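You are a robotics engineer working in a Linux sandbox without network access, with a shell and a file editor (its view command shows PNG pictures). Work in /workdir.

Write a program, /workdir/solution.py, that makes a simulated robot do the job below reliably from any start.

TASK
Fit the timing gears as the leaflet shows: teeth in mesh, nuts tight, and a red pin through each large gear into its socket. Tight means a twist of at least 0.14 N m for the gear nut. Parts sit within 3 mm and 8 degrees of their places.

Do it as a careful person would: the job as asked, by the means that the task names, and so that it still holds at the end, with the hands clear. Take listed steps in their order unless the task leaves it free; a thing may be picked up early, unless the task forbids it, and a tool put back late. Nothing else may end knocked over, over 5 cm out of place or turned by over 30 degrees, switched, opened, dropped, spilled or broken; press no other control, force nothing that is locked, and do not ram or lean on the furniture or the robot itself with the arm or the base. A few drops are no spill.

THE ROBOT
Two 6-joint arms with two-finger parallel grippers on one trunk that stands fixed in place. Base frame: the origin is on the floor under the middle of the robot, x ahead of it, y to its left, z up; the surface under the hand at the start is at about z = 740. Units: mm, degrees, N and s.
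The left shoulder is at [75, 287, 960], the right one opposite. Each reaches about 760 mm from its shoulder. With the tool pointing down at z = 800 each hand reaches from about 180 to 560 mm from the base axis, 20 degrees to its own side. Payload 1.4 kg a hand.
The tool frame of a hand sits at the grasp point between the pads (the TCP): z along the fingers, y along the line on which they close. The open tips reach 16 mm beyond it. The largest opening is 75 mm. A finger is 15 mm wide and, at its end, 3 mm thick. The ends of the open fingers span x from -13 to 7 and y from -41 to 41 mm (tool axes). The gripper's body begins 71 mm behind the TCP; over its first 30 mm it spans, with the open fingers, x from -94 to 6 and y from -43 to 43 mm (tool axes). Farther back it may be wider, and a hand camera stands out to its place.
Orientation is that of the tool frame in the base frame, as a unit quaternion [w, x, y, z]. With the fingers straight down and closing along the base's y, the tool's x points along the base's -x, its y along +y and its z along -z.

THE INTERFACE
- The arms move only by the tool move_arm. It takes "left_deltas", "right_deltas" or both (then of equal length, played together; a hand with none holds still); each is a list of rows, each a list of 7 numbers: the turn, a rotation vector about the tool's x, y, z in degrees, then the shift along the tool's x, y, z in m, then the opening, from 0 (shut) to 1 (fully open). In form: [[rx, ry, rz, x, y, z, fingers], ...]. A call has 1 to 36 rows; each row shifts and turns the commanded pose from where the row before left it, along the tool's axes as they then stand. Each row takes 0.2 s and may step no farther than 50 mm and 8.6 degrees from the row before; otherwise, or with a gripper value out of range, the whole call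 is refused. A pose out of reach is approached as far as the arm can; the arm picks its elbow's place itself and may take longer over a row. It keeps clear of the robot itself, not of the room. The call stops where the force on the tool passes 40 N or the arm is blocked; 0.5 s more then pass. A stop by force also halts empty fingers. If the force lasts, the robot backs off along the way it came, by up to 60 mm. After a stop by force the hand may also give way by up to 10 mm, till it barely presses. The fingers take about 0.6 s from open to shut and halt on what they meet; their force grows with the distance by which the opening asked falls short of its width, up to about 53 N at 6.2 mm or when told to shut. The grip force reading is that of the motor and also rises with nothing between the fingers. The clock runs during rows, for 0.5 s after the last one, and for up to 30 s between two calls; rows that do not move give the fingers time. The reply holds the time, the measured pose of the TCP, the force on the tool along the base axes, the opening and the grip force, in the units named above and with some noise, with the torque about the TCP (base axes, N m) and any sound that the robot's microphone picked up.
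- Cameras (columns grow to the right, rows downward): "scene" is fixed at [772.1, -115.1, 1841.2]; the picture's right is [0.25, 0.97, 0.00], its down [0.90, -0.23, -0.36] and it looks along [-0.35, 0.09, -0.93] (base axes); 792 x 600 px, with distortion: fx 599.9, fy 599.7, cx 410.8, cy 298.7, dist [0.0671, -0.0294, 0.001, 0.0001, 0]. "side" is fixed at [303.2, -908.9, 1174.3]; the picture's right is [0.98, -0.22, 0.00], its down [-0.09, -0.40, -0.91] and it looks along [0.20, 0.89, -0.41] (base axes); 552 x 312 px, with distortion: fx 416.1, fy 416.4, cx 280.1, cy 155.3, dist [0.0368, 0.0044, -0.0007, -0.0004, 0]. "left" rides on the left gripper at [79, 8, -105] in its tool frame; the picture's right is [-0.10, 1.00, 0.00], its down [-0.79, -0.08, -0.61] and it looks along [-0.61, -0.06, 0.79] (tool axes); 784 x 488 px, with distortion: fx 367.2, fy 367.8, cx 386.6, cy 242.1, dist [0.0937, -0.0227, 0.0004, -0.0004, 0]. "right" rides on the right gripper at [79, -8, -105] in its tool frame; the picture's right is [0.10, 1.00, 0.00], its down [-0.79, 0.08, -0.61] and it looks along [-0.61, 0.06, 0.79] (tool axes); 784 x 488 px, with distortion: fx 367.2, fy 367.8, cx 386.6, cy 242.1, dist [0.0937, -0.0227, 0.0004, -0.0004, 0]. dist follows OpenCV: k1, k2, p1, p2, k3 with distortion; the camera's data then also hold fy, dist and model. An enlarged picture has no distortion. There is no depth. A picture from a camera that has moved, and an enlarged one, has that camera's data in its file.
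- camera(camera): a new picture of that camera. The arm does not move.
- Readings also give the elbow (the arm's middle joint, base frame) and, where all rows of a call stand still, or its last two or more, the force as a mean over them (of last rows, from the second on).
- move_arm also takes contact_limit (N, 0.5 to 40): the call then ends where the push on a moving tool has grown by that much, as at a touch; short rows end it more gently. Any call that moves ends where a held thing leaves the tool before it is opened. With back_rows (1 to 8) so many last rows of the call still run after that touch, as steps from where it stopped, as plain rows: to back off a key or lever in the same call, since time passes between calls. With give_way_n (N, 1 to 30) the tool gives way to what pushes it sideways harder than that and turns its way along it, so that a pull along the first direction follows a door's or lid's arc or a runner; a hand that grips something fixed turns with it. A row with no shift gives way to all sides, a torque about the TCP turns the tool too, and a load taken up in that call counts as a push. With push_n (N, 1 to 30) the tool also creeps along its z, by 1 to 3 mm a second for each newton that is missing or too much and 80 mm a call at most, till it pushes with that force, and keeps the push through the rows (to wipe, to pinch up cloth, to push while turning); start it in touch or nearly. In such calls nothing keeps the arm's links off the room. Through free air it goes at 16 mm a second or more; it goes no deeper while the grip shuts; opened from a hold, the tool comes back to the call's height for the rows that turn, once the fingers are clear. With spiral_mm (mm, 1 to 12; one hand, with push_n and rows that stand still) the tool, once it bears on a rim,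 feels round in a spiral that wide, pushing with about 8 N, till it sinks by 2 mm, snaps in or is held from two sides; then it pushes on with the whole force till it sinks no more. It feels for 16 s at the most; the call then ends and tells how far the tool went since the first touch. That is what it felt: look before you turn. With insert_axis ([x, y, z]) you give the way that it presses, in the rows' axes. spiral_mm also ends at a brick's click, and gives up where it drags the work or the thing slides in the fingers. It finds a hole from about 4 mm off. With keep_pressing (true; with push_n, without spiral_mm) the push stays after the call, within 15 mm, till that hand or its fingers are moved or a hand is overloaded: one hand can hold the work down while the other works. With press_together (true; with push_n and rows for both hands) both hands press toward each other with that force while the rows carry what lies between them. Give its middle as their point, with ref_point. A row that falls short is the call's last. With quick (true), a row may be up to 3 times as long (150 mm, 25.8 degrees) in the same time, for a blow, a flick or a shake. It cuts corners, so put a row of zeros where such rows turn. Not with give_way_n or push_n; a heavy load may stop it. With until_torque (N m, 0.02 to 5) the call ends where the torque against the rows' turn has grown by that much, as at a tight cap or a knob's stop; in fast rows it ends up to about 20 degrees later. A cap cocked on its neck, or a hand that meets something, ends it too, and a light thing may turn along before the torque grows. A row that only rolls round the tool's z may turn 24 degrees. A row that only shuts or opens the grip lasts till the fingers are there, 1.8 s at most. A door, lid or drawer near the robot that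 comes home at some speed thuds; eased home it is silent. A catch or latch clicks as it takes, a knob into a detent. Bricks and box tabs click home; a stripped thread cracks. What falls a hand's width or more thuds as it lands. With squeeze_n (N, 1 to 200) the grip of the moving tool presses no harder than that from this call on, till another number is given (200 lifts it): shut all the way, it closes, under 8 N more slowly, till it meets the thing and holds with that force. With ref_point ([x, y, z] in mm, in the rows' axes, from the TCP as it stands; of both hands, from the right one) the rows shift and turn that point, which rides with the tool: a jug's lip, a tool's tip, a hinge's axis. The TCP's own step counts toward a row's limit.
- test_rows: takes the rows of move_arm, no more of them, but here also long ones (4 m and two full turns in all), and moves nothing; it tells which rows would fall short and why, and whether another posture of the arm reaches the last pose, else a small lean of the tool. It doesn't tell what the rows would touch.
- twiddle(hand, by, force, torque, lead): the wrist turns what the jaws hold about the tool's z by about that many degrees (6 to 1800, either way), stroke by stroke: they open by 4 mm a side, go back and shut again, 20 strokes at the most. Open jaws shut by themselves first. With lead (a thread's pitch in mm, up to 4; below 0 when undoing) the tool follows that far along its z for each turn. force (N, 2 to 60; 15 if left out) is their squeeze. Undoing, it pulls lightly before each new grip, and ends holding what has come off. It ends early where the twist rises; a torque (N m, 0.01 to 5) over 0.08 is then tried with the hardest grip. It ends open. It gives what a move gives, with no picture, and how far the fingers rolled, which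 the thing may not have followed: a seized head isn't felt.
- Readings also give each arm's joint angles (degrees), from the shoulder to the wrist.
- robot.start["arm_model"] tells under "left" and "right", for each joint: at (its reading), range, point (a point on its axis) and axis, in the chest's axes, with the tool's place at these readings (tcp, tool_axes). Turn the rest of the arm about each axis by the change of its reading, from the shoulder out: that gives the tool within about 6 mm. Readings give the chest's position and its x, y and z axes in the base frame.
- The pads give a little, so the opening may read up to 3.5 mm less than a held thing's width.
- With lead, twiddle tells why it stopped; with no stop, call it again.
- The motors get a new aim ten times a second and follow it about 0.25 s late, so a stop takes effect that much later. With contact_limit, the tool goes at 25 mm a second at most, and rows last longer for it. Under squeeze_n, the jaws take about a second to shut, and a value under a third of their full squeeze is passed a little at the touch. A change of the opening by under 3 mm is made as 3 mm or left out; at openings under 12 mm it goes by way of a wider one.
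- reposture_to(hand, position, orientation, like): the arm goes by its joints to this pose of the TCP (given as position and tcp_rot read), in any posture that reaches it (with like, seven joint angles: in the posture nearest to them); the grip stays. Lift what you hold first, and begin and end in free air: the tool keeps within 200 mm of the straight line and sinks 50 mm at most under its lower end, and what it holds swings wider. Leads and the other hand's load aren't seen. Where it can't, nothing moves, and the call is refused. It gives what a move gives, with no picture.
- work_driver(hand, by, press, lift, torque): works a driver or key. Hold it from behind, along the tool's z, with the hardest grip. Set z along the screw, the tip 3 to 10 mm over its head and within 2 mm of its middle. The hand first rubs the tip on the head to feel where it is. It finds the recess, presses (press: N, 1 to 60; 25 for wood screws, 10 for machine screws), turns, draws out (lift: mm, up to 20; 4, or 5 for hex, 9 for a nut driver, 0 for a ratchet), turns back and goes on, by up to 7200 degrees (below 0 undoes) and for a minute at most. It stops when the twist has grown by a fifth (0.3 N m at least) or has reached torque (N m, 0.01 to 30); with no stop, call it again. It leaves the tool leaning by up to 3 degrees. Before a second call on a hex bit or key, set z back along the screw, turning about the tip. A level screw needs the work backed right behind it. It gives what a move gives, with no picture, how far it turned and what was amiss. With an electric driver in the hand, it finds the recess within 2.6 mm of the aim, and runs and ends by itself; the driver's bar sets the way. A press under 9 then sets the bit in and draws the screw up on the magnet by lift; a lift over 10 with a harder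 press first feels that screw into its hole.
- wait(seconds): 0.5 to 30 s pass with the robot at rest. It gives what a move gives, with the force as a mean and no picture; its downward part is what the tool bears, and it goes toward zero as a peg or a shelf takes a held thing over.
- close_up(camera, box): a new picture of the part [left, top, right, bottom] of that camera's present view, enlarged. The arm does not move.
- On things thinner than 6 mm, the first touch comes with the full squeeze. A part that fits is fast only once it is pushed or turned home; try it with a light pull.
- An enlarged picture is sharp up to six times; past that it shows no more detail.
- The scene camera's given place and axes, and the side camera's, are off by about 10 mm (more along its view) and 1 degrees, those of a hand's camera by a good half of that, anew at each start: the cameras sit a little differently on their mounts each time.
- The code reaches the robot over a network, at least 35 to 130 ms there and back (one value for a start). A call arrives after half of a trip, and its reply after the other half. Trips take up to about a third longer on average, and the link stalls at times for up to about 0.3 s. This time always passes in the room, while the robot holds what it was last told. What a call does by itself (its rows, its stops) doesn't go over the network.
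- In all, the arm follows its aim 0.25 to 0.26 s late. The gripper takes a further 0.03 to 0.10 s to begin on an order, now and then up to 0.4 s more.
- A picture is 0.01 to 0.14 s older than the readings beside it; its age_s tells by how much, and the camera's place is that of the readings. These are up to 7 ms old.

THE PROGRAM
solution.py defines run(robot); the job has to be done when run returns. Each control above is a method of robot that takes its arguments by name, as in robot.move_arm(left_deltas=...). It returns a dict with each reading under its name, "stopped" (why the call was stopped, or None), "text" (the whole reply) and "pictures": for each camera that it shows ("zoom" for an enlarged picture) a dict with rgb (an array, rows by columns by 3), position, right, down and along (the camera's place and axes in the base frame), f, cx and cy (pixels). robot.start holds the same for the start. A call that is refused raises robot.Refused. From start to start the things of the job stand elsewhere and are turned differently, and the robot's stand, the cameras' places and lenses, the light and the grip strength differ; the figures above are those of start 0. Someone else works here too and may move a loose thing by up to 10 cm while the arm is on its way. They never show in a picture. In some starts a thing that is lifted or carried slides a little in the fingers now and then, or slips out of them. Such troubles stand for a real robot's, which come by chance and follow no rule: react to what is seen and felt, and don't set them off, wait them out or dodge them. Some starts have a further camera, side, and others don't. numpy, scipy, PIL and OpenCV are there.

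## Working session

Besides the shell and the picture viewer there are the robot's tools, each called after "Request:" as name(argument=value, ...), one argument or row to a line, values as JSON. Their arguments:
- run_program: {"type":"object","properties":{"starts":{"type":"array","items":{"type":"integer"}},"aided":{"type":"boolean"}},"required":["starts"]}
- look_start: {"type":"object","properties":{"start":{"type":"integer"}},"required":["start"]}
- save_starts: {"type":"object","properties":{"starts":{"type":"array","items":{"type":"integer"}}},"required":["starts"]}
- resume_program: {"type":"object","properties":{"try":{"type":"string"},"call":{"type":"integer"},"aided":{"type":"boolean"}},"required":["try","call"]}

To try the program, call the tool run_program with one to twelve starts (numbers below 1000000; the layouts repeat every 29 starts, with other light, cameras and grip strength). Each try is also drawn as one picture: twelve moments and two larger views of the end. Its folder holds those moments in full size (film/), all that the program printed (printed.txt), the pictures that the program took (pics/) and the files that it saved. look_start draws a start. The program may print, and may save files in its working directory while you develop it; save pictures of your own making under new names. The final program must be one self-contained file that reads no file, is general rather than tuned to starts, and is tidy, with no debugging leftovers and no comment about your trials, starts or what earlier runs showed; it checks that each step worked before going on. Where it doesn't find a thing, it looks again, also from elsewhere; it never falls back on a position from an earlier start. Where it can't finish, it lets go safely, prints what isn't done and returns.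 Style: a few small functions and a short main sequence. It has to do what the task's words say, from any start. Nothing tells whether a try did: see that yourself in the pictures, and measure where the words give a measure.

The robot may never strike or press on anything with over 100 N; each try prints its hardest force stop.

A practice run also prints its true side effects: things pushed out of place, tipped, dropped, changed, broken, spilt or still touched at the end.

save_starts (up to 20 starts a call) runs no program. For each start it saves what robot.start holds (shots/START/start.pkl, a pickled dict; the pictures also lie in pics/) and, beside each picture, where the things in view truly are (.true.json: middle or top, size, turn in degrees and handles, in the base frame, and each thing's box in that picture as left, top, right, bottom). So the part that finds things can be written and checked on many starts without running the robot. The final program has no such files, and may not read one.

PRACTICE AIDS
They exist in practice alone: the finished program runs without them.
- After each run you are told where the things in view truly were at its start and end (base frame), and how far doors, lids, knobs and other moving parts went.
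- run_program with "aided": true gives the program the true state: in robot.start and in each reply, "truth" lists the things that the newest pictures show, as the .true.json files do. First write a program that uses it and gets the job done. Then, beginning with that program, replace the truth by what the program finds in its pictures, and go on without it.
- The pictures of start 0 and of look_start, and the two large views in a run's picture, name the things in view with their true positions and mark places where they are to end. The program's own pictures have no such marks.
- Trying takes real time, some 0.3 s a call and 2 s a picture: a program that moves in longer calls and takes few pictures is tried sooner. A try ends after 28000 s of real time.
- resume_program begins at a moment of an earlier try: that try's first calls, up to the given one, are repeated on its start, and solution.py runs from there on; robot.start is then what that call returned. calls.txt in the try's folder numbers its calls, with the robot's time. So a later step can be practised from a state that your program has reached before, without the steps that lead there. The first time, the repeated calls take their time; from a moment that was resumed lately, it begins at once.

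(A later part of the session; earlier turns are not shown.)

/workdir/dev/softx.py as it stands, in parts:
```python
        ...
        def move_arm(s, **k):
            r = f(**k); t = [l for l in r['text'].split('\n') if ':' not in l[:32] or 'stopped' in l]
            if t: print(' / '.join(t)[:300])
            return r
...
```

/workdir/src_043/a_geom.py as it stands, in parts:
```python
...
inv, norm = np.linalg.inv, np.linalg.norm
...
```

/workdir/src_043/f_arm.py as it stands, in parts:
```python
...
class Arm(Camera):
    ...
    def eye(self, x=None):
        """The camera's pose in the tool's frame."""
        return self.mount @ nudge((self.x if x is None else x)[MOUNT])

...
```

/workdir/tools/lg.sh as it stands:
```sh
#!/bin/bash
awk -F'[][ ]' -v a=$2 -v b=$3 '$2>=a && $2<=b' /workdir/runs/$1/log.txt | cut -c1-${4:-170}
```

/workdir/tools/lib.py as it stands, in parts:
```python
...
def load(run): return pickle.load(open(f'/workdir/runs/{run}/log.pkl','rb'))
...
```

View /workdir/pics/a.png

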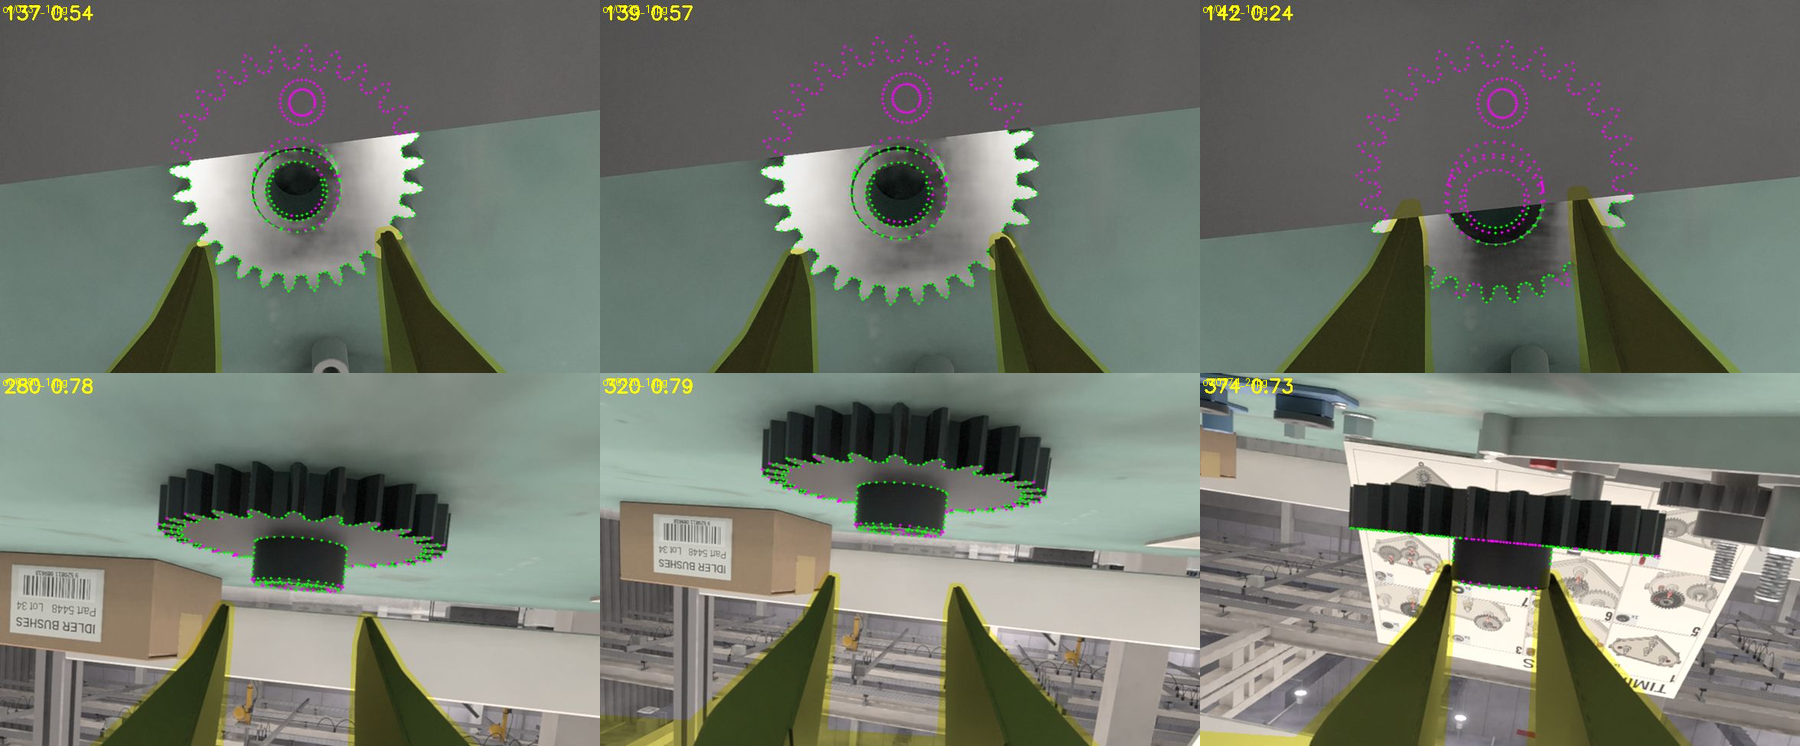

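View /workdir/runs/043_start59/film.png

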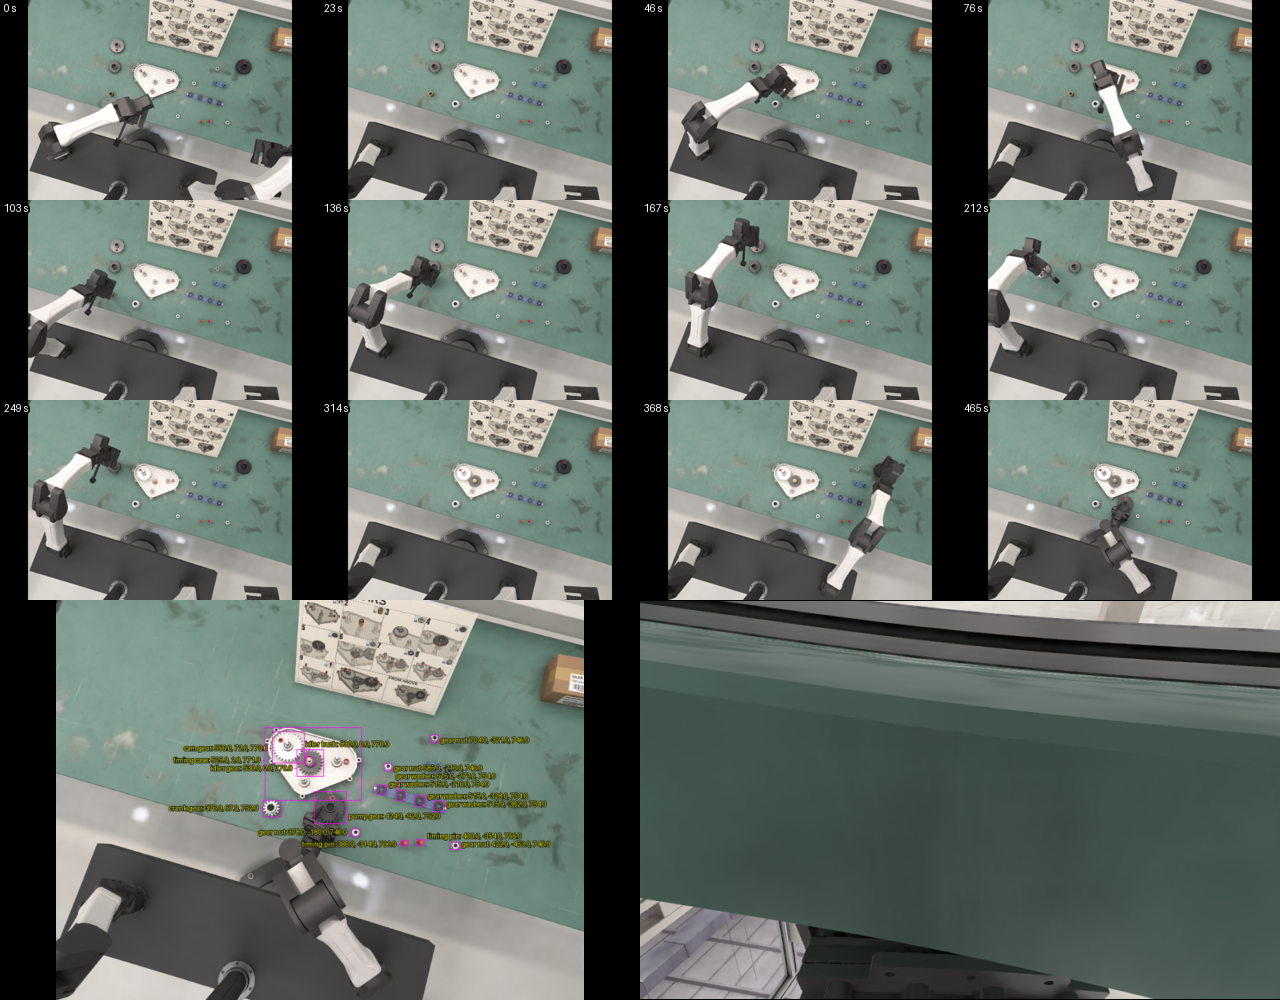

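```bash
cd /workdir; python3 - <<'EOF'
import pickle,numpy as np
np.set_printoptions(precision=1,suppress=True,linewidth=200)
s,L=pickle.load(open('runs/043_start59/log.pkl','rb'))
for i in [*range(279,286),*range(319,326),*range(361,382)]:
    n,_,k,r,t=L[i]
    if n=='close_up': continue
    rows=k.get('right_deltas')
    print(i+1,n,len(rows) if rows else '',r['right_position'],r['right_joint angles'],'F',r['right_wrist_force'],'T',r['right_ft_torque'],'el',r['right_elbow'],(r['stopped'] or '')[:40])
print(np.array(L[282][2]['right_deltas'])*[1,1,1,1000,1000,1000,1])
print(L[378][3]['text'])
EOF
```

```text
281 move_arm 3 [748.9, -465.6, 779.4] [-13.8, 80.3, 0.0, 38.3, 2.0, 89.7, 2.8] F [-6.0, 0.9, 1.5] T [0.04, -0.05, -0.01] el [332.0, -367.1, 1004.2] 
282 move_arm 4 [749.4, -467.7, 779.8] [-13.9, 80.5, 0.0, 38.1, 1.8, 89.6, 2.8] F [-1.3, 0.1, 0.7] T [-0.08, 0.06, -0.01] el [332.0, -367.1, 1004.2] 
283 move_arm 8 [730.3, -462.4, 821.3] [-13.9, 74.6, 0.0, 35.7, 17.0, 89.6, 2.8] F [0.2, 0.6, -5.8] T [-0.01, -0.05, 0.0] el [326.1, -365.9, 1030.0] stopped in row 8 (right hand): the arm w
284 move_arm 1 [726.5, -460.9, 809.1] [-13.9, 75.4, 0.0, 35.9, 17.3, 89.6, 2.8] F [-2.1, 1.7, -4.5] T [0.0, 0.03, 0.04] el [327.1, -365.9, 1026.9] 
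285 move_arm 3 [744.9, -466.3, 843.5] [-13.9, 74.4, 0.0, 34.3, 13.7, 89.6, 2.8] F [1.2, -0.6, -1.4] T [0.0, 0.04, -0.02] el [326.0, -365.8, 1031.0] 
286 move_arm 36 [130.7, -513.2, 1070.8] [-76.9, -32.1, 0.0, 111.9, 62.0, 82.3, -2.6] F [0.2, 0.0, 0.1] T [0.01, 0.0, -0.03] el [33.1, -183.0, 1184.1] 
321 move_arm 5 [731.5, -463.4, 787.1] [-14.0, 71.0, 0.0, 59.4, -14.2, 89.4, 2.7] F [-2.3, 0.5, -0.7] T [0.0, -0.02, 0.0] el [322.1, -364.9, 1045.9] 
322 move_arm 6 [728.9, -462.2, 783.5] [-14.0, 70.8, 0.0, 60.8, -15.3, 89.3, 2.8] F [-1.1, 0.2, 0.2] T [0.01, -0.04, -0.01] el [320.9, -365.1, 1047.0] 
323 move_arm 6 [726.9, -462.1, 782.7] [-14.0, 70.3, 0.0, 62.1, -16.3, 89.3, 2.7] F [-1.2, -0.4, -0.1] T [0.01, -0.04, 0.01] el [321.1, -364.9, 1048.9] 
324 move_arm 7 [725.7, -461.9, 782.6] [-14.0, 70.1, 0.0, 62.4, -16.0, 89.4, 3.0] F [-3.5, 0.9, 1.6] T [-0.05, -0.03, 0.02] el [320.1, -365.0, 1049.8] 
325 move_arm 7 [725.1, -462.0, 781.5] [-14.0, 70.1, 0.0, 62.8, -16.6, 89.4, 2.9] F [-3.6, 0.6, 0.5] T [0.02, -0.02, -0.01] el [320.1, -365.0, 1049.8] 
326 move_arm 6 [721.7, -459.2, 843.1] [-13.8, 60.5, 0.0, 72.5, -23.0, 89.6, 3.0] F [2.9, -0.5, -0.5] T [-0.01, 0.04, 0.02] el [302.8, -359.9, 1090.0] 
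363 move_arm 5 [728.1, -464.3, 784.8] [-16.1, 71.1, 0.0, 59.6, -13.9, 79.5, -4.1] F [-4.1, 1.3, 0.8] T [0.0, -0.07, -0.01] el [319.2, -375.1, 1044.9] 
364 move_arm 6 [727.2, -462.1, 784.8] [-16.0, 70.6, 0.0, 61.0, -15.3, 79.3, -4.3] F [0.4, 0.0, -0.6] T [0.01, -0.04, 0.04] el [319.1, -374.1, 1048.0] 
365 move_arm 7 [723.6, -462.8, 781.6] [-16.0, 70.4, 0.0, 61.9, -15.4, 79.5, -4.3] F [0.3, -0.3, -0.3] T [-0.02, 0.01, 0.0] el [318.1, -374.3, 1049.0] 
366 move_arm 7 [723.3, -462.8, 783.2] [-16.1, 70.0, 0.0, 62.6, -16.2, 79.5, -4.3] F [-1.8, 0.8, 0.9] T [0.01, 0.01, -0.03] el [318.1, -374.1, 1050.0] 
367 move_arm 7 [723.5, -463.0, 782.2] [-16.1, 70.2, 0.0, 62.5, -16.1, 79.4, -4.3] F [0.0, -0.1, 0.9] T [-0.01, -0.02, -0.05] el [318.1, -374.1, 1050.0] 
368 move_arm 4 [723.5, -462.6, 782.1] [-16.1, 70.2, 0.0, 62.4, -16.0, 79.3, -4.2] F [-1.6, 0.7, 1.2] T [-0.02, 0.05, 0.0] el [317.9, -374.0, 1049.1] 
369 move_arm 8 [709.1, -458.9, 859.6] [-16.2, 56.4, 0.0, 75.4, -20.3, 79.3, -4.0] F [1.9, -0.3, -5.2] T [0.02, 0.02, 0.02] el [290.0, -367.1, 1106.2] 
370 wait  [709.1, -458.9, 859.3] [-16.2, 56.4, 0.0, 75.4, -20.3, 79.3, -4.0] F [1.4, -0.3, -3.8] T [-0.01, 0.04, 0.02] el [290.0, -367.1, 1106.2] 
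372 move_arm 33 [406.3, -94.0, 819.2] [46.7, 27.1, 0.0, 141.8, -43.3, 139.2, 31.8] F [0.0, -0.8, -3.8] T [0.01, 0.03, -0.01] el [156.1, -198.1, 1195.0] 
373 wait  [406.3, -94.0, 819.2] [46.7, 27.1, 0.0, 141.8, -43.3, 139.2, 31.8] F [0.1, 0.3, -3.7] T [0.03, 0.06, 0.03] el [156.1, -198.1, 1195.0] 
375 move_arm 4 [421.7, -91.4, 779.9] [45.9, 42.0, 0.0, 139.9, -62.7, 140.4, 29.4] F [-8.3, -1.8, 8.5] T [-0.04, 0.88, -0.04] el [197.2, -158.9, 1156.0] 
376 move_arm 10 [417.2, -83.7, 779.6] [48.3, 46.2, 0.0, 139.9, -71.9, 143.6, 25.1] F [-0.9, 1.7, 1.1] T [-0.1, -0.11, 0.0] el [200.1, -142.7, 1143.1] stopped in row 3 (right hand): the force
377 move_arm 1 [405.8, -81.9, 778.3] [50.4, 47.3, 0.0, 141.3, -74.9, 146.2, 26.5] F [2.2, -0.5, 5.0] T [-0.34, 0.04, 0.09] el [196.0, -135.0, 1139.0] 
378 move_arm 3 [402.2, -83.2, 773.7] [50.6, 47.4, 0.0, 141.5, -73.8, 146.2, 27.5] F [0.4, 0.5, 1.1] T [-0.03, -0.02, 0.02] el [196.0, -134.0, 1139.0] 
379 move_arm 8 [395.7, -83.3, 770.6] [51.3, 47.4, 0.0, 142.4, -73.4, 146.3, 28.3] F [0.0, 0.8, 1.1] T [-0.01, -0.03, 0.03] el [194.1, -133.1, 1139.0] 
380 move_arm 9 [395.8, -83.4, 770.5] [51.3, 47.5, 0.0, 142.4, -73.4, 146.3, 28.3] F [0.9, 1.2, 1.7] T [0.01, 0.0, 0.03] el [194.1, -133.1, 1138.2] 
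381 move_arm 9 [396.0, -83.9, 770.4] [51.4, 48.0, 0.0, 142.4, -74.6, 146.7, 28.3] F [-0.2, -1.0, 2.8] T [-0.05, 0.03, 0.01] el [195.0, -131.0, 1137.0] 
382 move_arm 32 [396.0, -83.9, 770.4] [51.4, 48.0, 0.0, 142.4, -74.6, 146.7, 28.3] F [0.3, -0.2, 2.2] T [-0.08, 0.02, 0.01] el [195.0, -131.0, 1137.0] 
[[ -0.2  -4.   -0.2 -36.4   2.2  -9.    0. ]
 [ -0.2  -4.   -0.2 -36.9   2.1  -6.5   0. ]
 [ -0.   -0.   -0.  -11.8   0.6  -5.8   0. ]
 [ -0.   -0.4  -0.  -15.    0.8  -6.    0. ]
 [  0.    0.1   0.  -11.    0.6  -5.8   0. ]
 [ -0.   -0.   -0.  -11.8   0.6  -5.8   0. ]
 [ -0.   -0.   -0.   -5.9   0.3  -2.9   0. ]
 [ -0.   -0.   -0.   -5.8   0.3  -3.    0. ]]
t: 449.1
left_position: [138.8, 514.5, 1101.9]
left_tcp_rot: [0.244, -0.545, 0.782, 0.177]
left_wrist_force: [-0.7, 0.0, -1.2]
left_ft_torque: [0.04, 0.01, -0.03]
left_width: 75.0
left_finger_force: 0.1
left_joint angles: [-69.3, -25.3, 0.0, 99.3, 70.9, 90.8, 0.2]
left_elbow: [27.0, 213.2, 1199.0]
right_position: [395.7, -83.3, 770.6]
right_tcp_rot: [0.614, 0.095, 0.784, -0.011]
right_wrist_force: [0.0, 0.8, 1.1]
right_ft_torque: [-0.01, -0.03, 0.03]
right_width: 36.7
right_finger_force: 0.0
right_joint angles: [51.3, 47.4, 0.0, 142.4, -73.4, 146.3, 28.3]
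right_elbow: [194.1, -133.1, 1139.0]
right hand out of reach, approached as far as the arm can: row 1 (row 1: the arm would meet the robot's body; short by 12.0 mm and 1.0 degrees)
right joints allow a turn about the tool's z of: [0.0, -50.0]
chest position: [0.1, 0.1, 959.9]
chest axes: [[1.0, 0.0, 0.0], [0.0, 1.0, 0.0], [0.0, 0.0, 1.0]]
stops so far: 2, the hardest at 40 N
```

```bash
cd /workdir; grep -h "!!" runs/0{36,43}_*/log.txt | grep -v "torque grew" | sed -E 's/^\[[0-9]+ t[0-9]+\] +//; s/row [0-9]+/row N/g; s/[0-9.]+ mm and [0-9.]+ deg/X/' | cut -c1-150 | sort | uniq -c | sort -rn | head -20; grep -l "robot's body" runs/0{36,43}_*/log.txt; grep "was blocked" runs/0{29,36,43}_*/log.txt | cut -c1-120; tools/lg.sh 043_start64 420 540 170 | grep -v "inspect scene" | head -60
```

```text
     20 !! right hand out of reach, approached as far as the arm can: row N (row N: the arm would meet the robot's body; short by Xrees)
     10 !! stopped in row N (right hand): the held thing left the tool; the commanded pose is now the measured one
     10 !! stopped in row N (left hand): the held thing left the tool; the commanded pose is now the measured one
      2 !! stopped in row N (right hand): the arm was blocked; the commanded pose is now the measured one
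      2 !! stopped in row N (left hand): the arm was blocked; the commanded pose is now the measured one
      1 !! stopped in row N (right hand): the force on the tool passed its limit at 49 N (the readings are from after the stop); the commanded pose is now the
      1 !! stopped in row N (right hand): the force on the tool passed its limit at 40 N (the readings are from after the stop); the commanded pose is now the
runs/043_start59/log.txt
runs/029_start23/log.txt:[305 t374]   !! stopped in row 7 (right hand): the arm was blocked; the commanded pose is now t
runs/029_start23/log.txt:[318 t389]   !! stopped in row 7 (right hand): the arm was blocked; the commanded pose is now t
runs/029_start24/log.txt:[368 t442]   !! stopped in row 8 (left hand): the arm was blocked; the commanded pose is now th
runs/029_start24/log.txt:[385 t464]   !! stopped in row 12 (left hand): the arm was blocked; the commanded pose is now t
runs/029_start7/log.txt:[299 t354]   !! stopped in row 15 (left hand): the arm was blocked; the commanded pose is now th
runs/029_start7/log.txt:[316 t374]   !! stopped in row 7 (left hand): the arm was blocked; the commanded pose is now the
runs/029_start7/log.txt:[466 t551]   !! stopped in row 6 (left hand): the arm was blocked; the commanded pose is now the
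runs/043_start52/log.txt:[1410 t2285]   !! stopped in row 22 (right hand): the arm was blocked; the commanded pose is no
runs/043_start59/log.txt:[283 t338]   !! stopped in row 8 (right hand): the arm was blocked; the commanded pose is now t
runs/043_start60/log.txt:[253 t331]   !! stopped in row 13 (left hand): the arm was blocked; the commanded pose is now t
runs/043_start60/log.txt:[254 t334]   !! stopped in row 13 (left hand): the arm was blocked; the commanded pose is now t
[422 t516]   inspect right washer@(406.3 -216.4 11.5 y90.9 t1.0) 0.78
[424 t518]   !! stopped in row 1 (right hand): the force on the tool passed its limit at 49 N (the readings are from after the stop); the commanded pose is now the measur
[424 t518]   TROUBLE in check_grip the washer is not in the grip
[424 t518]  FAILED the washer is not in the grip
[424 t518]  > free_hands 
[428 t530]  > survey 
[445 t530]  survey missing [] clutter 568 places 200 shades [np.float64(1.13), np.float64(0.65)]
[445 t530]  > look_around 
[445 t530]  > bring  washer 
[445 t530]   plan_drawing None
[445 t530]   plan_move right pick (407.0 -213.5 33.9 y0.9 t156.7) goal (428.2 52.3 47.1 y140.2 t0.0) tool (424.8 48.2 61.8 y50.2 t156.0) direct True
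[449 t543]   inspect right washer@(409.5 -218.0 11.1 y90.9 t0.6) 0.83
[449 t543]   plan_drawing None
[449 t543]   plan_move right pick (406.0 -217.9 25.9 y0.9 t164.3) goal (428.2 52.3 47.1 y140.2 t0.0) tool (425.9 49.5 61.9 y50.2 t164.0) direct True
[452 t547]   inspect right washer@(409.1 -217.9 10.4 y90.9 t0.6) 0.79
[456 t552]   inspect right washer@(408.5 -217.2 11.7 y90.9 t0.9) 0.78
[461 t558]   grasp_part width 25.9 off [-0.74  0.   -0.    0.29  0.95 -0.23]
[464 t561]   held 0.79 moved [-0.91  0.01  1.54 -0.62 -1.23  0.18]
[468 t569]   held 0.83 moved [-0.1   0.02  0.13 -0.09 -0.    0.03]
[469 t569]   case right 0.92 innov [ 1.47 -1.21 -0.04]
[469 t569]  > enter  right (428.2 52.3 47.1 y140.2 t0.0) 62.00 1.00
[473 t574]   held 0.79 moved [-0.13  0.    0.26  0.07 -0.1  -0.02]
[474 t574]   case right 0.93 innov [-0.57 -0.33 -0.47]
[474 t574]   height_seen off [-0.31  1.41] z 66.5 tilt [1.34 0.52] yaw 0.1
[477 t578]   press 0.0 n1 at (-0.1 -0.2 57.5 y140.2 t0.9) F [0.2, 0.4, 0.0]
[479 t579]   held 0.83 moved [-0.07  0.03  0.08 -0.08  0.25  0.02]
[480 t579]   case right 0.93 innov [0.06 0.28 0.05]
[480 t579]   height_seen off [-0.52  0.65] z 57.2 tilt [1.1  0.44] yaw 0.1
[481 t581]  press 0.0 n1 at (-0.6 0.7 49.1 y139.9 t0.9) F [1.3, 0.8, 1.0]
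[481 t581]  > leave  right idler washer  3.50
[484 t585]   > sits  right washer@(427.7 53.0 49.1 y140.0 t0.9)  3.50
[487 t587]    case right 0.95 innov [-0.55  0.46  0.03]
[488 t587]    inspect right washer@(427.7 52.8 42.1 y140.0 t0.2) 0.70 case:(-0.5 0.5 42.1 y139.9 t0.2)
[488 t587]  ===== 8 fit_washer pump real 656 cpu 36
[488 t587]  > bring  washer 
[488 t587]   plan_drawing None
[488 t587]   plan_move right pick (410.4 -274.4 26.5 y-0.2 t163.2) goal (454.5 -19.5 47.1 y130.2 t0.0) tool (451.8 -21.9 61.9 y40.2 t164.0) direct True
[491 t595]   inspect right washer@(407.7 -282.3 10.5 y89.7 t1.1) 0.85
[491 t595]   plan_drawing None
[491 t595]   plan_move right pick (404.2 -282.0 25.3 y-0.3 t164.4) goal (454.5 -19.5 47.1 y130.2 t0.0) tool (451.8 -21.9 61.9 y40.2 t164.0) direct True
[493 t597]   inspect right washer@(407.5 -282.0 10.4 y89.7 t1.2) 0.81
[497 t601]   inspect right washer@(407.8 -280.4 10.1 y89.7 t1.2) 0.81
[501 t607]   grasp_part width 26.7 off [ 0.37 -0.17 -1.12  0.18  1.07  0.02]
[504 t610]   held 0.82 moved [-0.65  0.05  1.33 -0.19 -1.09  0.06]
[505 t614]   !! stopped in row 15 (right hand): the held thing left the tool; the commanded pose is now the measured one
[505 t614]   TROUBLE in check_grip the washer is not in the grip
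[505 t614]  FAILED the washer is not in the grip
[505 t614]  > free_hands 
[508 t624]  > survey 
[512 t624]   poor fit 0.29 (386.0 -71.1 80.7 y124.5 t2.0)
[512 t624]   TROUBLE in inspect the washer is not where it should be
[525 t624]  survey missing [] clutter 581 places 199 shades [np.float64(1.13), np.float64(0.65)]
[525 t624]  > look_around 
[525 t624]  > bring  washer 
[525 t624]   plan_drawing None
[525 t624]   plan_move right pick (340.2 -42.7 17.3 y40.0 t164.0) goal (454.5 -19.5 47.1 y0.2 t0.0) tool (451.8 -21.9 64.4 y40.2 t164.0) direct True
[528 t638]   inspect right washer@(340.4 -38.8 0.0 y-0.0 t0.0) 0.77
[528 t638]   plan_drawing None
[528 t638]   plan_move right pick (337.7 -41.1 17.3 y40.0 t164.0) goal (454.5 -19.5 47.1 y0.2 t0.0) tool (451.8 -21.9 64.4 y40.2 t164.0) direct True
[530 t639]   inspect right washer@(341.3 -39.5 0.0 y-0.0 t0.0) 0.70
```

```bash
cd /workdir; tools/lg.sh 043_start64 404 424 170; tools/lg.sh 043_start64 528 560 170 | grep -v "inspect scene" | head -24; cat > tools/lead.py <<'EOF'
import pickle,sys,glob,numpy as np
from scipy.spatial.transform import Rotation as R
def P(r,h):
    w,*x=r[h+'_tcp_rot']; T=np.eye(4); T[:3,:3]=R.from_quat([*x,w]).as_matrix(); T[:3,3]=r[h+'_position']; return T
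out=[]
for d in sys.argv[1:]:
    s,L=pickle.load(open(d+'/log.pkl','rb')); O={h:P(s,h) for h in('left','right')}; ok={h:True for h in O}; prev=s
    for i,(n,_,k,r,t) in enumerate(L):
        if n!='move_arm': continue
        h='left' if 'left_deltas' in k else 'right'; rows=k[h+'_deltas']; st=r['stopped']
        if st: rows=rows[:int(st.split('row ')[1].split()[0])]
        for row in rows:
            D=np.eye(4); D[:3,:3]=R.from_rotvec(np.radians(row[:3])).as_matrix(); D[:3,3]=np.array(row[3:6])*1000; O[h]=O[h]@D
        M=P(r,h); e=np.linalg.norm(O[h][:3,3]-M[:3,3]); a=np.degrees(R.from_matrix(O[h][:3,:3].T@M[:3,:3]).magnitude())
        if (st and 'blocked' in st) or (e>48 and not st): print(d[-12:],i+1,h,'rows',len(k[h+'_deltas']),len(rows),'lead %.0f %.1f'%(e,a),'BLOCKED' if st else '', 'synced' if ok[h] else 'adrift')
        if st: O[h]=M; ok[h]=False
EOF
python3 tools/lead.py runs/043_start{59,60,52,76,57,62} runs/029_start{23,24,7} | head -80
```

```text
[406 t495]   press 0.0 n1 at (26.7 72.8 56.8 y90.0 t0.4) F [-1.1, 0.3, -0.1]
[407 t497]  press 0.0 n1 at (25.8 72.4 48.7 y90.1 t0.6) F [0.4, -0.2, -0.8]
[407 t497]  > leave  right cam washer  3.50
[410 t501]   > sits  right washer@(453.8 124.8 48.7 y90.3 t0.6)  3.50
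[413 t503]    case right 0.93 innov [-0.35 -0.67 -1.08]
[414 t503]    inspect right washer@(454.3 124.3 42.3 y90.3 t0.1) 0.75 case:(26.3 71.9 42.3 y90.1 t0.1)
[414 t503]  ===== 7 fit_washer idler real 563 cpu 32
[414 t503]  > bring  washer 
[414 t503]   plan_drawing None
[414 t503]   plan_move right pick (409.5 -214.8 24.4 y1.0 t162.8) goal (428.2 52.3 47.1 y140.2 t0.0) tool (425.9 49.5 61.9 y50.2 t164.0) direct True
[417 t511]   inspect right washer@(407.4 -218.7 10.3 y90.9 t0.4) 0.84
[417 t511]   plan_drawing None
[417 t511]   plan_move right pick (403.8 -218.7 25.1 y0.9 t164.3) goal (428.2 52.3 47.1 y140.2 t0.0) tool (425.9 49.5 61.9 y50.2 t164.0) direct True
[419 t512]   inspect right washer@(407.0 -217.5 10.2 y90.9 t0.6) 0.81
[422 t516]   inspect right washer@(406.3 -216.4 11.5 y90.9 t1.0) 0.78
[424 t518]   !! stopped in row 1 (right hand): the force on the tool passed its limit at 49 N (the readings are from after the stop); the commanded pose is now the measur
[424 t518]   TROUBLE in check_grip the washer is not in the grip
[424 t518]  FAILED the washer is not in the grip
[424 t518]  > free_hands 
[528 t638]   inspect right washer@(340.4 -38.8 0.0 y-0.0 t0.0) 0.77
[528 t638]   plan_drawing None
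[528 t638]   plan_move right pick (337.7 -41.1 17.3 y40.0 t164.0) goal (454.5 -19.5 47.1 y0.2 t0.0) tool (451.8 -21.9 64.4 y40.2 t164.0) direct True
[530 t639]   inspect right washer@(341.3 -39.5 0.0 y-0.0 t0.0) 0.70
[533 t642]   inspect right washer@(340.4 -38.4 -0.0 y-0.0 t0.0) 0.81
[535 t646]   TROUBLE in check_grip the washer is not in the grip
[535 t646]  FAILED the washer is not in the grip
[535 t646]  > free_hands 
[539 t658]  > survey 
[555 t658]  survey missing [] clutter 581 places 199 shades [np.float64(1.13), np.float64(0.65)]
[555 t658]  > look_around 
[555 t658]  > bring  washer 
[555 t658]   plan_drawing None
[555 t658]   plan_move left pick (341.1 -38.7 17.3 y-30.3 t164.1) goal (454.5 -19.5 47.1 y-9.8 t0.0) tool (451.8 -17.2 62.2 y-39.8 t164.0) direct True
[559 t673]   inspect left washer@(345.0 -40.9 2.2 y-0.3 t0.1) 0.80
[559 t673]   plan_drawing None
[559 t673]   plan_move left pick (341.9 -39.1 17.3 y-30.3 t164.1) goal (454.5 -19.5 47.1 y-9.8 t0.0) tool (451.8 -17.2 62.2 y-39.8 t164.0) direct True
/043_start59 247 left rows 11 11 lead 70 9.9  synced
/043_start59 251 left rows 12 12 lead 91 13.9  synced
/043_start59 252 left rows 10 10 lead 98 14.5  synced
/043_start59 283 right rows 8 8 lead 102 15.1 BLOCKED synced
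/043_start59 379 right rows 8 8 lead 50 0.9  adrift
/043_start59 380 right rows 9 9 lead 103 1.0  adrift
/043_start59 381 right rows 9 9 lead 155 0.6  adrift
/043_start59 382 right rows 32 32 lead 208 89.0  adrift
/043_start59 383 right rows 9 9 lead 257 88.9  adrift
/043_start59 384 right rows 32 32 lead 292 178.3  adrift
/043_start59 385 right rows 9 9 lead 336 178.2  adrift
/043_start59 386 right rows 32 32 lead 368 92.5  adrift
/043_start59 387 right rows 9 9 lead 414 92.6  adrift
/043_start59 388 right rows 36 36 lead 713 89.9  adrift
/043_start59 389 right rows 9 9 lead 755 90.0  adrift
/043_start59 390 right rows 36 36 lead 1119 101.6  adrift
/043_start59 391 right rows 9 9 lead 1142 101.7  adrift
/043_start59 392 right rows 36 36 lead 1463 123.3  adrift
/043_start59 393 right rows 9 9 lead 1468 123.4  adrift
/043_start59 394 right rows 36 36 lead 1731 150.3  adrift
/043_start59 395 right rows 9 9 lead 1723 150.3  adrift
/043_start59 396 right rows 36 36 lead 1948 179.4  adrift
/043_start59 397 right rows 9 9 lead 1935 179.5  adrift
/043_start59 398 right rows 36 36 lead 2161 151.3  adrift
/043_start60 248 left rows 12 12 lead 103 14.7  synced
/043_start60 253 left rows 13 13 lead 140 21.3 BLOCKED synced
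/043_start60 254 left rows 13 13 lead 144 21.8 BLOCKED adrift
/043_start60 291 right rows 8 8 lead 64 9.0  synced
/043_start60 295 right rows 1 1 lead 59 8.6  synced
/043_start52 235 right rows 11 11 lead 68 10.0  synced
/043_start52 236 right rows 11 11 lead 70 10.3  synced
/043_start52 240 right rows 12 12 lead 86 14.4  synced
/043_start52 245 right rows 12 12 lead 120 19.0  synced
/043_start52 1390 right rows 10 10 lead 67 10.7  adrift
/043_start52 1395 right rows 11 11 lead 92 14.6  adrift
/043_start52 1400 right rows 12 12 lead 114 18.9  adrift
/043_start52 1405 right rows 17 17 lead 132 22.6  adrift
/043_start52 1410 right rows 22 22 lead 151 27.0 BLOCKED adrift
/043_start76 255 right rows 8 8 lead 62 8.6  synced
/043_start57 233 left rows 11 11 lead 67 9.8  synced
/043_start57 234 left rows 11 11 lead 69 9.9  synced
/043_start57 239 left rows 12 12 lead 94 14.5  synced
/043_start57 240 left rows 11 11 lead 92 14.7  synced
/043_start57 241 left rows 10 10 lead 95 14.6  synced
/043_start62 245 left rows 12 12 lead 83 12.3  adrift
/043_start62 246 left rows 11 11 lead 85 12.8  adrift
/043_start62 251 left rows 13 13 lead 113 18.2  adrift
/043_start62 252 left rows 11 11 lead 117 18.4  adrift
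/029_start23 266 right rows 15 15 lead 54 5.3  synced
/029_start23 271 right rows 15 15 lead 84 9.6  synced
/029_start23 276 right rows 15 15 lead 115 14.2  synced
/029_start23 292 right rows 16 16 lead 131 17.5  synced
/029_start23 305 right rows 15 7 lead 174 23.7 BLOCKED synced
/029_start23 318 right rows 24 7 lead 182 25.4 BLOCKED adrift
/029_start24 128 left rows 8 8 lead 49 6.9  synced
/029_start24 358 left rows 15 15 lead 66 6.6  synced
/029_start24 363 left rows 16 16 lead 111 12.3  synced
/029_start24 368 left rows 16 8 lead 173 20.2 BLOCKED synced
/029_start24 385 left rows 21 12 lead 190 24.4 BLOCKED adrift
/029_start24 446 right rows 8 8 lead 59 8.4  synced
/029_start24 449 right rows 2 2 lead 49 7.6  synced
s/029_start7 273 left rows 16 16 lead 57 6.4  synced
s/029_start7 278 left rows 16 16 lead 94 11.4  synced
s/029_start7 283 left rows 17 17 lead 137 17.3  synced
s/029_start7 299 left rows 23 15 lead 180 23.2 BLOCKED synced
s/029_start7 316 left rows 21 7 lead 173 22.1 BLOCKED adrift
s/029_start7 466 left rows 6 6 lead 34 3.7 BLOCKED adrift
s/029_start7 469 left rows 5 5 lead 50 7.7  adrift
s/029_start7 470 left rows 4 4 lead 67 9.9  adrift
```

```bash
cd /workdir; tools/lg.sh 043_start52 1270 1484 150 | grep -vE "inspect scene|case right|case left|held 0" | head -120
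```

```text
[1275 t2117]   grasp_part width 12.5 off [ 1.44  0.43 -0.16 -0.19  0.51 -0.05]
[1285 t2132]  inspect right large gear@(548.1 -128.9 16.8 y-49.6 t0.1) 0.77 case:(26.3 -72.0 16.8 y-49.5 t0.1)
[1285 t2132]  > enter  right (565.6 -149.4 8.1 y79.9 t0.0) 28.60 0.80
[1288 t2135]   held 1.00 moved [-0.01 -0.01 -0.14  0.02 -0.31  0.01]
[1289 t2135]   height_seen off [-1.53 -0.84] z 34.6 tilt [0.71 0.66] yaw 0.1
[1294 t2141]   press 0.0 n1 at (45.8 -90.7 29.1 y80.1 t0.7) F [-0.1, 0.4, 2.3]
[1295 t2141]   held 1.00 moved [-0.03 -0.01 -0.04 -0.   -0.11 -0.  ]
[1296 t2141]   height_seen off [2.5  2.35] z 30.4 tilt [-0.43 -0.57] yaw 0.1
[1297 t2148]   press 1.5 n27 at (44.9 -92.8 29.8 y80.1 t0.2) F [0.5, 0.7, 0.9]
[1298 t2149]   press 0.0 n1 at (46.1 -90.9 29.7 y80.1 t0.9) F [0.4, -0.4, 2.3]
[1300 t2150]   held 1.00 moved [-0.03 -0.01  0.04 -0.01 -0.05 -0.01]
[1301 t2150]   height_seen off [2.52 2.46] z 30.5 tilt [-0.74 -0.61] yaw 0.2
[1303 t2151]   held 1.00 moved [ 0.04 -0.01  0.04  0.04  0.06  0.03]
[1304 t2151]   height_seen off [-0.77 -0.11] z 35.8 tilt [0.33 0.23] yaw 0.1
[1309 t2156]   press 0.0 n1 at (45.7 -91.0 29.3 y80.2 t0.5) F [-1.3, -0.4, 1.9]
[1310 t2156]   held 1.00 moved [-0.06 -0.01  0.06  0.   -0.02  0.  ]
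[1311 t2156]   height_seen off [2.76 1.41] z 30.3 tilt [-0.32 -0.5 ] yaw 0.2
[1312 t2163]   press 1.5 n27 at (45.9 -91.6 30.1 y80.3 t0.2) F [2.7, -0.7, 1.6]
[1313 t2165]   press 0.0 n1 at (46.2 -92.0 29.8 y80.4 t0.2) F [0.9, 0.6, 0.6]
[1315 t2166]   held 1.00 moved [-0.   -0.01  0.03  0.03  0.01  0.02]
[1316 t2166]   height_seen off [2.75 1.06] z 30.3 tilt [-0.09 -0.29] yaw 0.3
[1318 t2167]   held 1.00 moved [-0.02 -0.01  0.05  0.03  0.03  0.02]
[1319 t2167]   height_seen off [-1.01  0.86] z 33.3 tilt [ 0.66 -0.3 ] yaw 0.2
[1321 t2170]   press 0.0 n1 at (45.7 -91.1 29.1 y80.1 t0.6) F [-0.5, -0.3, 3.7]
[1322 t2170]   held 1.00 moved [ 0.05 -0.01 -0.08  0.01 -0.01  0.01]
[1323 t2170]   height_seen off [2.41 0.98] z 30.3 tilt [-0.09 -0.52] yaw 0.1
[1325 t2180]   press 1.5 n27 at (45.4 -93.5 29.8 y80.0 t0.3) F [0.5, -0.3, 1.7]
[1326 t2181]   press 0.0 n1 at (46.0 -91.5 29.4 y80.1 t0.7) F [-0.6, -0.2, 2.6]
[1328 t2182]   held 1.00 moved [ 0.05 -0.01 -0.11  0.01 -0.08  0.01]
[1329 t2182]   height_seen off [2.87 1.07] z 30.4 tilt [-0.29 -0.61] yaw 0.1
[1329 t2182]   TROUBLE in enter the pin doesn't go in
[1329 t2182]  FAILED the pin doesn't go in
[1329 t2182]  > free_hands 
[1330 t2184]   > set_down  right (321.9 -296.5 0.0 y-90.0 t0.0)
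[1334 t2194]    held 1.00 moved [-0.22 -0.    0.31  0.04  0.03  0.03]
[1336 t2198]    press 0.7 n1 at (-200.4 -240.2 0.7 y-89.8 t0.5) F [0.4, -0.4, 2.1]
[1341 t2210]  > survey 
[1350 t2210]  survey missing [] clutter 372 places 189 shades [np.float64(1.14), np.float64(0.48)]
[1350 t2210]  > look_around 
[1350 t2210]  > bring  pin 
[1350 t2210]   plan_drawing None
[1350 t2210]   plan_move right pick (324.6 -300.4 55.7 y-60.0 t155.0) goal (555.9 -154.5 8.1 y-130.1 t0.0) tool (554.9 -160.0 63.8 y-100.1 t155.0) dir
[1354 t2221]   inspect right pin@(320.3 -296.9 0.0 y-90.0 t0.0) 0.98
[1354 t2221]   plan_drawing None
[1354 t2221]   plan_move right pick (323.1 -301.7 55.7 y-60.0 t155.0) goal (555.9 -154.5 8.1 y-130.1 t0.0) tool (554.9 -160.0 63.8 y-100.1 t155.0) dir
[1356 t2222]   inspect right pin@(320.3 -296.7 0.0 y-90.0 t0.0) 0.93
[1358 t2224]   inspect right pin@(320.4 -296.4 0.1 y-90.0 t0.0) 0.99
[1360 t2227]   grasp_part width 12.5 off [ 0.9  -0.29  1.1   0.55  0.01  0.19]
[1363 t2230]   held 1.00 moved [-0.82  0.03 -0.76 -0.63 -0.36 -0.29]
[1369 t2237]  inspect right large gear@(548.0 -128.9 16.8 y-75.3 t0.1) 0.73 case:(26.2 -72.1 16.8 y-75.2 t0.1)
[1369 t2237]  > enter  right (554.8 -155.0 8.1 y-130.1 t0.0) 28.60 0.80
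[1373 t2241]   height_seen off [-0.2   1.78] z 34.0 tilt [-0.55 -2.03] yaw 0.2
[1378 t2246]   press 0.0 n1 at (33.1 -96.1 24.3 y-129.7 t0.5) F [0.1, 0.8, 0.1]
[1380 t2246]   height_seen off [0.22 0.94] z 24.5 tilt [0.69 0.41] yaw 0.4
[1381 t2248]  press 0.0 n1 at (34.2 -95.9 10.1 y-129.7 t0.4) F [1.3, 0.2, 0.1]
[1381 t2248]  > drive_home  right (555.9 -154.5 8.1 y-130.1 t0.0)
[1382 t2249]   press 1.2 n1 at (34.2 -95.5 9.6 y-129.8 t0.7) F [1.0, 0.7, 3.4]
[1384 t2250]   held 1.00 moved [-0.81 -0.12  0.14  0.37 -1.26  0.18]
[1385 t2250]   height_seen off [ 0.14 -0.08] z 9.6 tilt [0.51 0.6 ] yaw 0.2
[1386 t2254]   press 4.2 n4 at (33.9 -97.9 8.2 y-129.9 t0.1) F [-1.0, -0.7, 3.7]
[1389 t2255]   height_seen off [ 0.3  -0.05] z 9.6 tilt [-0.04 -0.05] yaw -0.0
[1390 t2258]   press 11.2 n4 at (34.1 -97.9 7.7 y-129.8 t0.1) F [-1.5, 0.4, 11.3]
[1391 t2259]   press 2.2 n1 at (34.3 -96.7 9.7 y-130.0 t0.4) F [1.0, 0.2, 1.3]
[1394 t2260]   height_seen off [ 0.54 -0.06] z 9.6 tilt [-0.28  0.06] yaw 0.1
[1395 t2263]   press 16.2 n4 at (33.2 -97.1 7.1 y-129.7 t0.5) F [-1.1, -0.7, 16.9]
[1396 t2265]   press 2.2 n1 at (33.8 -96.4 8.9 y-129.9 t0.6) F [-1.9, -0.6, 1.8]
[1399 t2266]   height_seen off [0.42 0.01] z 9.6 tilt [ 0.35 -0.13] yaw 0.1
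[1400 t2269]   press 21.2 n4 at (33.1 -93.0 6.5 y-130.3 t2.7) F [0.1, -1.0, 20.7]
[1401 t2270]   press 2.2 n1 at (34.2 -95.4 8.9 y-129.4 t1.1) F [1.2, 0.0, 1.7]
[1404 t2272]   height_seen off [0.27 0.25] z 9.9 tilt [-0.44  2.15] yaw 0.7
[1405 t2276]   press 26.2 n4 at (31.5 -89.1 4.5 y-130.1 t5.1) F [1.0, -1.2, 22.1]
[1406 t2278]   press 2.2 n1 at (34.6 -93.8 7.5 y-129.6 t1.1) F [0.1, 0.5, 1.3]
[1409 t2279]   height_seen off [0.88 2.6 ] z 10.0 tilt [0.02 0.64] yaw 0.4
[1410 t2285]   !! stopped in row 22 (right hand): the arm was blocked; the commanded pose is now the measured one
[1410 t2285]   press 32.2 n4 at (38.2 -86.1 15.5 y-130.0 t7.5) F [0.8, -1.0, 1.8]
[1411 t2286]   press 2.2 n1 at (34.0 -95.5 8.7 y-129.8 t0.5) F [0.9, 0.7, 0.5]
[1414 t2287]   height_seen off [0.46 1.32] z 10.3 tilt [0.18 2.12] yaw 0.4
[1417 t2291]   TROUBLE in drive_home the pin doesn't go home
[1417 t2291]  FAILED the pin doesn't go home
[1417 t2291]  > free_hands 
[1420 t2301]  > survey 
[1429 t2301]  survey missing [] clutter 371 places 191 shades [np.float64(1.14), np.float64(0.48)]
[1429 t2301]  > look_around 
[1429 t2301]  > bring  pin 
[1429 t2301]   plan_drawing None
[1429 t2301]   plan_move right pick (552.3 -161.5 64.5 y80.2 t145.2) goal (555.9 -154.5 8.1 y-130.1 t0.0) tool (554.5 -162.1 62.1 y79.9 t145.0) direct
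[1432 t2314]   inspect right pin@(555.4 -154.7 8.8 y-129.8 t1.3) 0.80 case:(33.6 -97.9 8.8 y-129.7 t1.3)
[1432 t2314]   plan_drawing None
[1432 t2314]   plan_move right pick (552.9 -162.4 62.8 y80.2 t144.7) goal (555.9 -154.5 8.1 y-130.1 t0.0) tool (554.5 -162.1 62.1 y79.9 t145.0) direct
[1434 t2317]   inspect right pin@(555.1 -152.8 9.4 y-129.8 t1.3) 0.81 case:(33.3 -95.9 9.4 y-129.7 t1.3)
[1436 t2318]   inspect right pin@(555.2 -152.2 9.1 y-129.8 t1.4) 0.77 case:(33.5 -95.4 9.1 y-129.7 t1.4)
[1442 t2327]   grasp_part width 12.7 off [ 1.51 -0.85 -0.89 -0.57  1.72  0.65]
[1452 t2334]  inspect right large gear@(548.0 -128.5 17.4 y-73.0 t0.1) 0.92 case:(26.2 -71.7 17.4 y-72.9 t0.1)
[1452 t2334]  > enter  right (555.9 -154.3 8.1 y-130.1 t0.0) 28.60 0.80
[1456 t2338]   height_seen off [-3.32 -1.51] z 31.6 tilt [1.8  2.05] yaw -0.1
[1461 t2345]   press 0.0 n1 at (36.2 -101.4 28.5 y-130.4 t1.6) F [4.3, 0.2, 1.7]
[1465 t2347]   height_seen off [ 0.82 -6.58] z 29.0 tilt [0.85 1.93] yaw -0.4
[1466 t2354]   press 1.5 n27 at (33.0 -99.4 21.8 y-129.8 t2.2) F [0.3, 0.9, -0.4]
[1467 t2356]   press 0.0 n1 at (33.1 -99.5 22.0 y-130.0 t2.2) F [-3.2, -0.3, -0.4]
[1468 t2357]  press 0.0 n1 at (35.2 -100.1 12.0 y-130.3 t1.8) F [-0.4, 0.2, 0.5]
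[1471 t2358]  height_seen off [-0.46 -1.62] z 12.5 tilt [1.46 1.11] yaw -0.1
[1471 t2358]  > drive_home  right (555.9 -154.5 8.1 y-130.1 t0.0)
[1472 t2360]   press 1.2 n1 at (34.6 -99.1 7.9 y-130.0 t1.6) F [0.1, 0.9, 0.7]
[1475 t2361]   height_seen off [-0.36 -0.14] z 7.8 tilt [1.31 1.06] yaw -0.0
[1475 t2361]  > leave  right pump pin 
[1478 t2365]   > sits  right pin@(555.5 -154.6 7.8 y-130.1 t1.7)  1.50
[1482 t2367]    inspect right pin@(555.8 -154.6 8.0 y-130.1 t0.3) 0.85 case:(34.0 -97.7 8.0 y-130.0 t0.3)
[1482 t2367]  > free_hands 
[1484 t2376]  END
```

```bash
cd /workdir; for d in runs/0{29,36,43}_*; do grep -E "plan_move.*pick \([0-9.-]+ [0-9.-]+ 1[5-8]\.[0-9] .*47.1|grasp_part width 2[4-8]|FAILED the washer" $d/log.txt | grep -A2 "plan_move" | cut -c1-100 | sed "s|^|$(basename $d) |" ; done | head -50
cat > solution.py <<'EOF'
import numpy as np
def show(tag, r, h='right'):
    print(tag, r['t'], r[h+'_position'], r[h+'_tcp_rot'], r[h+'_joint angles'], r[h+'_width'], r.get('stopped'))
def run(robot):
    r = robot.start; show('start', r)
    p = [725.0, -460.0, 900.0]; q = r['right_tcp_rot']
    for k in range(2):
        r = robot.reposture_to(hand='right', position=p, orientation=q, like=r['right_joint angles']); show('rep', r)
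    print(r['text'][-400:])
    r = robot.move_arm(right_deltas=[[0,0,0,0,0,0,0.0]]*3); show('rest', r)
    r = robot.wait(seconds=1); show('wait', r)
EOF
```

```text
029_start4 [689 t782]   plan_move left pick (376.0 -147.7 16.5 y-50.0 t145.0) goal (600.9 68.7 47.1 y118.9 t0.0
029_start4 [696 t804]   plan_move left pick (377.6 -140.0 16.5 y-50.0 t145.0) goal (600.9 68.7 47.1 y118.9 t0.0
029_start4 [706 t814]   grasp_part width 25.8 off [-1.67  0.06 -1.44  0.06 -0.18 -0.06]
029_start4 [745 t868]   grasp_part width 26.7 off [ 3.12 -2.73 -3.12  1.06  0.67  0.85]
029_start4 --
029_start4 [815 t940]   plan_move right pick (549.7 -327.3 16.5 y-50.0 t145.0) goal (573.4 -2.6 47.1 y78.9 t0.0
029_start4 [819 t953]   plan_move right pick (542.7 -331.8 16.5 y-50.0 t145.0) goal (573.4 -2.6 47.1 y78.9 t0.0
029_start4 [831 t965]   grasp_part width 26.2 off [ 0.32 -0.59  0.31  0.12 -0.01  0.01]
029_start4 [862 t996]  FAILED the washer doesn't sit in its place
029_start7 [561 t651]   plan_move left pick (422.3 2.4 17.2 y-50.0 t156.0) goal (633.2 119.2 47.1 y28.9 t0.0) t
029_start7 [567 t670]   plan_move left pick (420.4 -1.1 17.2 y-50.0 t156.0) goal (633.2 119.2 47.1 y28.9 t0.0) 
029_start7 [578 t680]   grasp_part width 25.9 off [-1.93  0.33 -0.33 -0.06 -0.52  0.07]
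029_start7 [613 t730]   grasp_part width 26.9 off [ 0.22 -0.56  0.54  0.07  0.2  -0.07]
036_start33 [435 t510]   plan_move right pick (498.2 -290.1 16.5 y20.0 t145.0) goal (580.8 -7.4 47.1 y9.3 t0.0) 
036_start33 [438 t520]   plan_move right pick (497.7 -293.7 16.5 y20.0 t145.0) goal (580.8 -7.4 47.1 y9.3 t0.0) 
036_start33 [445 t527]   grasp_part width 25.9 off [-1.27 -0.48 -0.2   0.   -0.1   0.09]
036_start33 [480 t566]   grasp_part width 26.6 off [ 0.92  0.07  1.92 -0.    0.09 -0.04]
036_start37 [638 t774]   plan_move right pick (508.7 -315.8 17.3 y40.0 t164.0) goal (499.8 -169.1 47.1 y-20.0 t0
036_start37 [641 t786]   plan_move right pick (509.4 -317.5 17.3 y40.0 t164.0) goal (499.8 -169.1 47.1 y-20.0 t0
036_start37 [649 t795]   grasp_part width 25.9 off [ 0.63 -0.17 -0.11 -0.1   0.07  0.17]
036_start37 [686 t834]   grasp_part width 26.7 off [-0.5  -3.96  0.44  1.08  0.14 -0.1 ]
036_start40 [606 t774]   plan_move right pick (423.4 -325.9 17.3 y-0.0 t164.0) goal (378.5 93.7 47.1 y49.9 t0.0)
036_start40 [609 t782]  FAILED the washer is not where it should be
036_start40 [625 t789]   plan_move right pick (424.0 -328.2 17.3 y40.0 t164.0) goal (378.5 93.7 47.1 y9.9 t0.0) 
036_start40 [629 t800]   plan_move right pick (412.3 -295.1 17.3 y40.0 t164.0) goal (378.5 93.7 47.1 y9.9 t0.0) 
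036_start40 [640 t811]   grasp_part width 26.2 off [-1.73 -1.02 -0.55 -0.12 -0.11 -0.48]
043_start64 [525 t624]   plan_move right pick (340.2 -42.7 17.3 y40.0 t164.0) goal (454.5 -19.5 47.1 y0.2 t0.0) 
043_start64 [528 t638]   plan_move right pick (337.7 -41.1 17.3 y40.0 t164.0) goal (454.5 -19.5 47.1 y0.2 t0.0) 
043_start64 [535 t646]  FAILED the washer is not in the grip
043_start64 [555 t658]   plan_move left pick (341.1 -38.7 17.3 y-30.3 t164.1) goal (454.5 -19.5 47.1 y-9.8 t0.0)
043_start64 [559 t673]   plan_move left pick (341.9 -39.1 17.3 y-30.3 t164.1) goal (454.5 -19.5 47.1 y-9.8 t0.0)
043_start64 [566 t681]   grasp_part width 25.9 off [ 0.19 -0.2  -1.05  0.09  0.32  0.11]
043_start64 [599 t728]   grasp_part width 26.7 off [0.47 0.53 0.08 0.01 0.42 0.12]
043_start76 [390 t510]   plan_move left pick (347.1 -9.7 17.3 y-50.0 t164.0) goal (500.7 177.1 47.1 y-60.0 t0.0)
043_start76 [397 t530]   plan_move left pick (349.3 -10.7 17.3 y-50.0 t164.0) goal (500.7 177.1 47.1 y-60.0 t0.0
043_start76 [402 t535]  FAILED the washer is not where it should be
043_start76 [424 t546]   plan_move left pick (296.9 22.8 17.1 y-50.0 t172.0) goal (500.7 177.1 47.1 y40.0 t0.0) 
043_start76 [428 t560]   plan_move left pick (296.2 22.0 17.1 y-50.0 t172.0) goal (500.7 177.1 47.1 y40.0 t0.0) 
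043_start76 [435 t567]   grasp_part width 26.2 off [ 0.07 -0.62 -0.28  0.05  0.23  0.16]
043_start76 [467 t613]   grasp_part width 26.6 off [-0.51 -1.13 -0.25  0.23 -0.16 -0.03]
```

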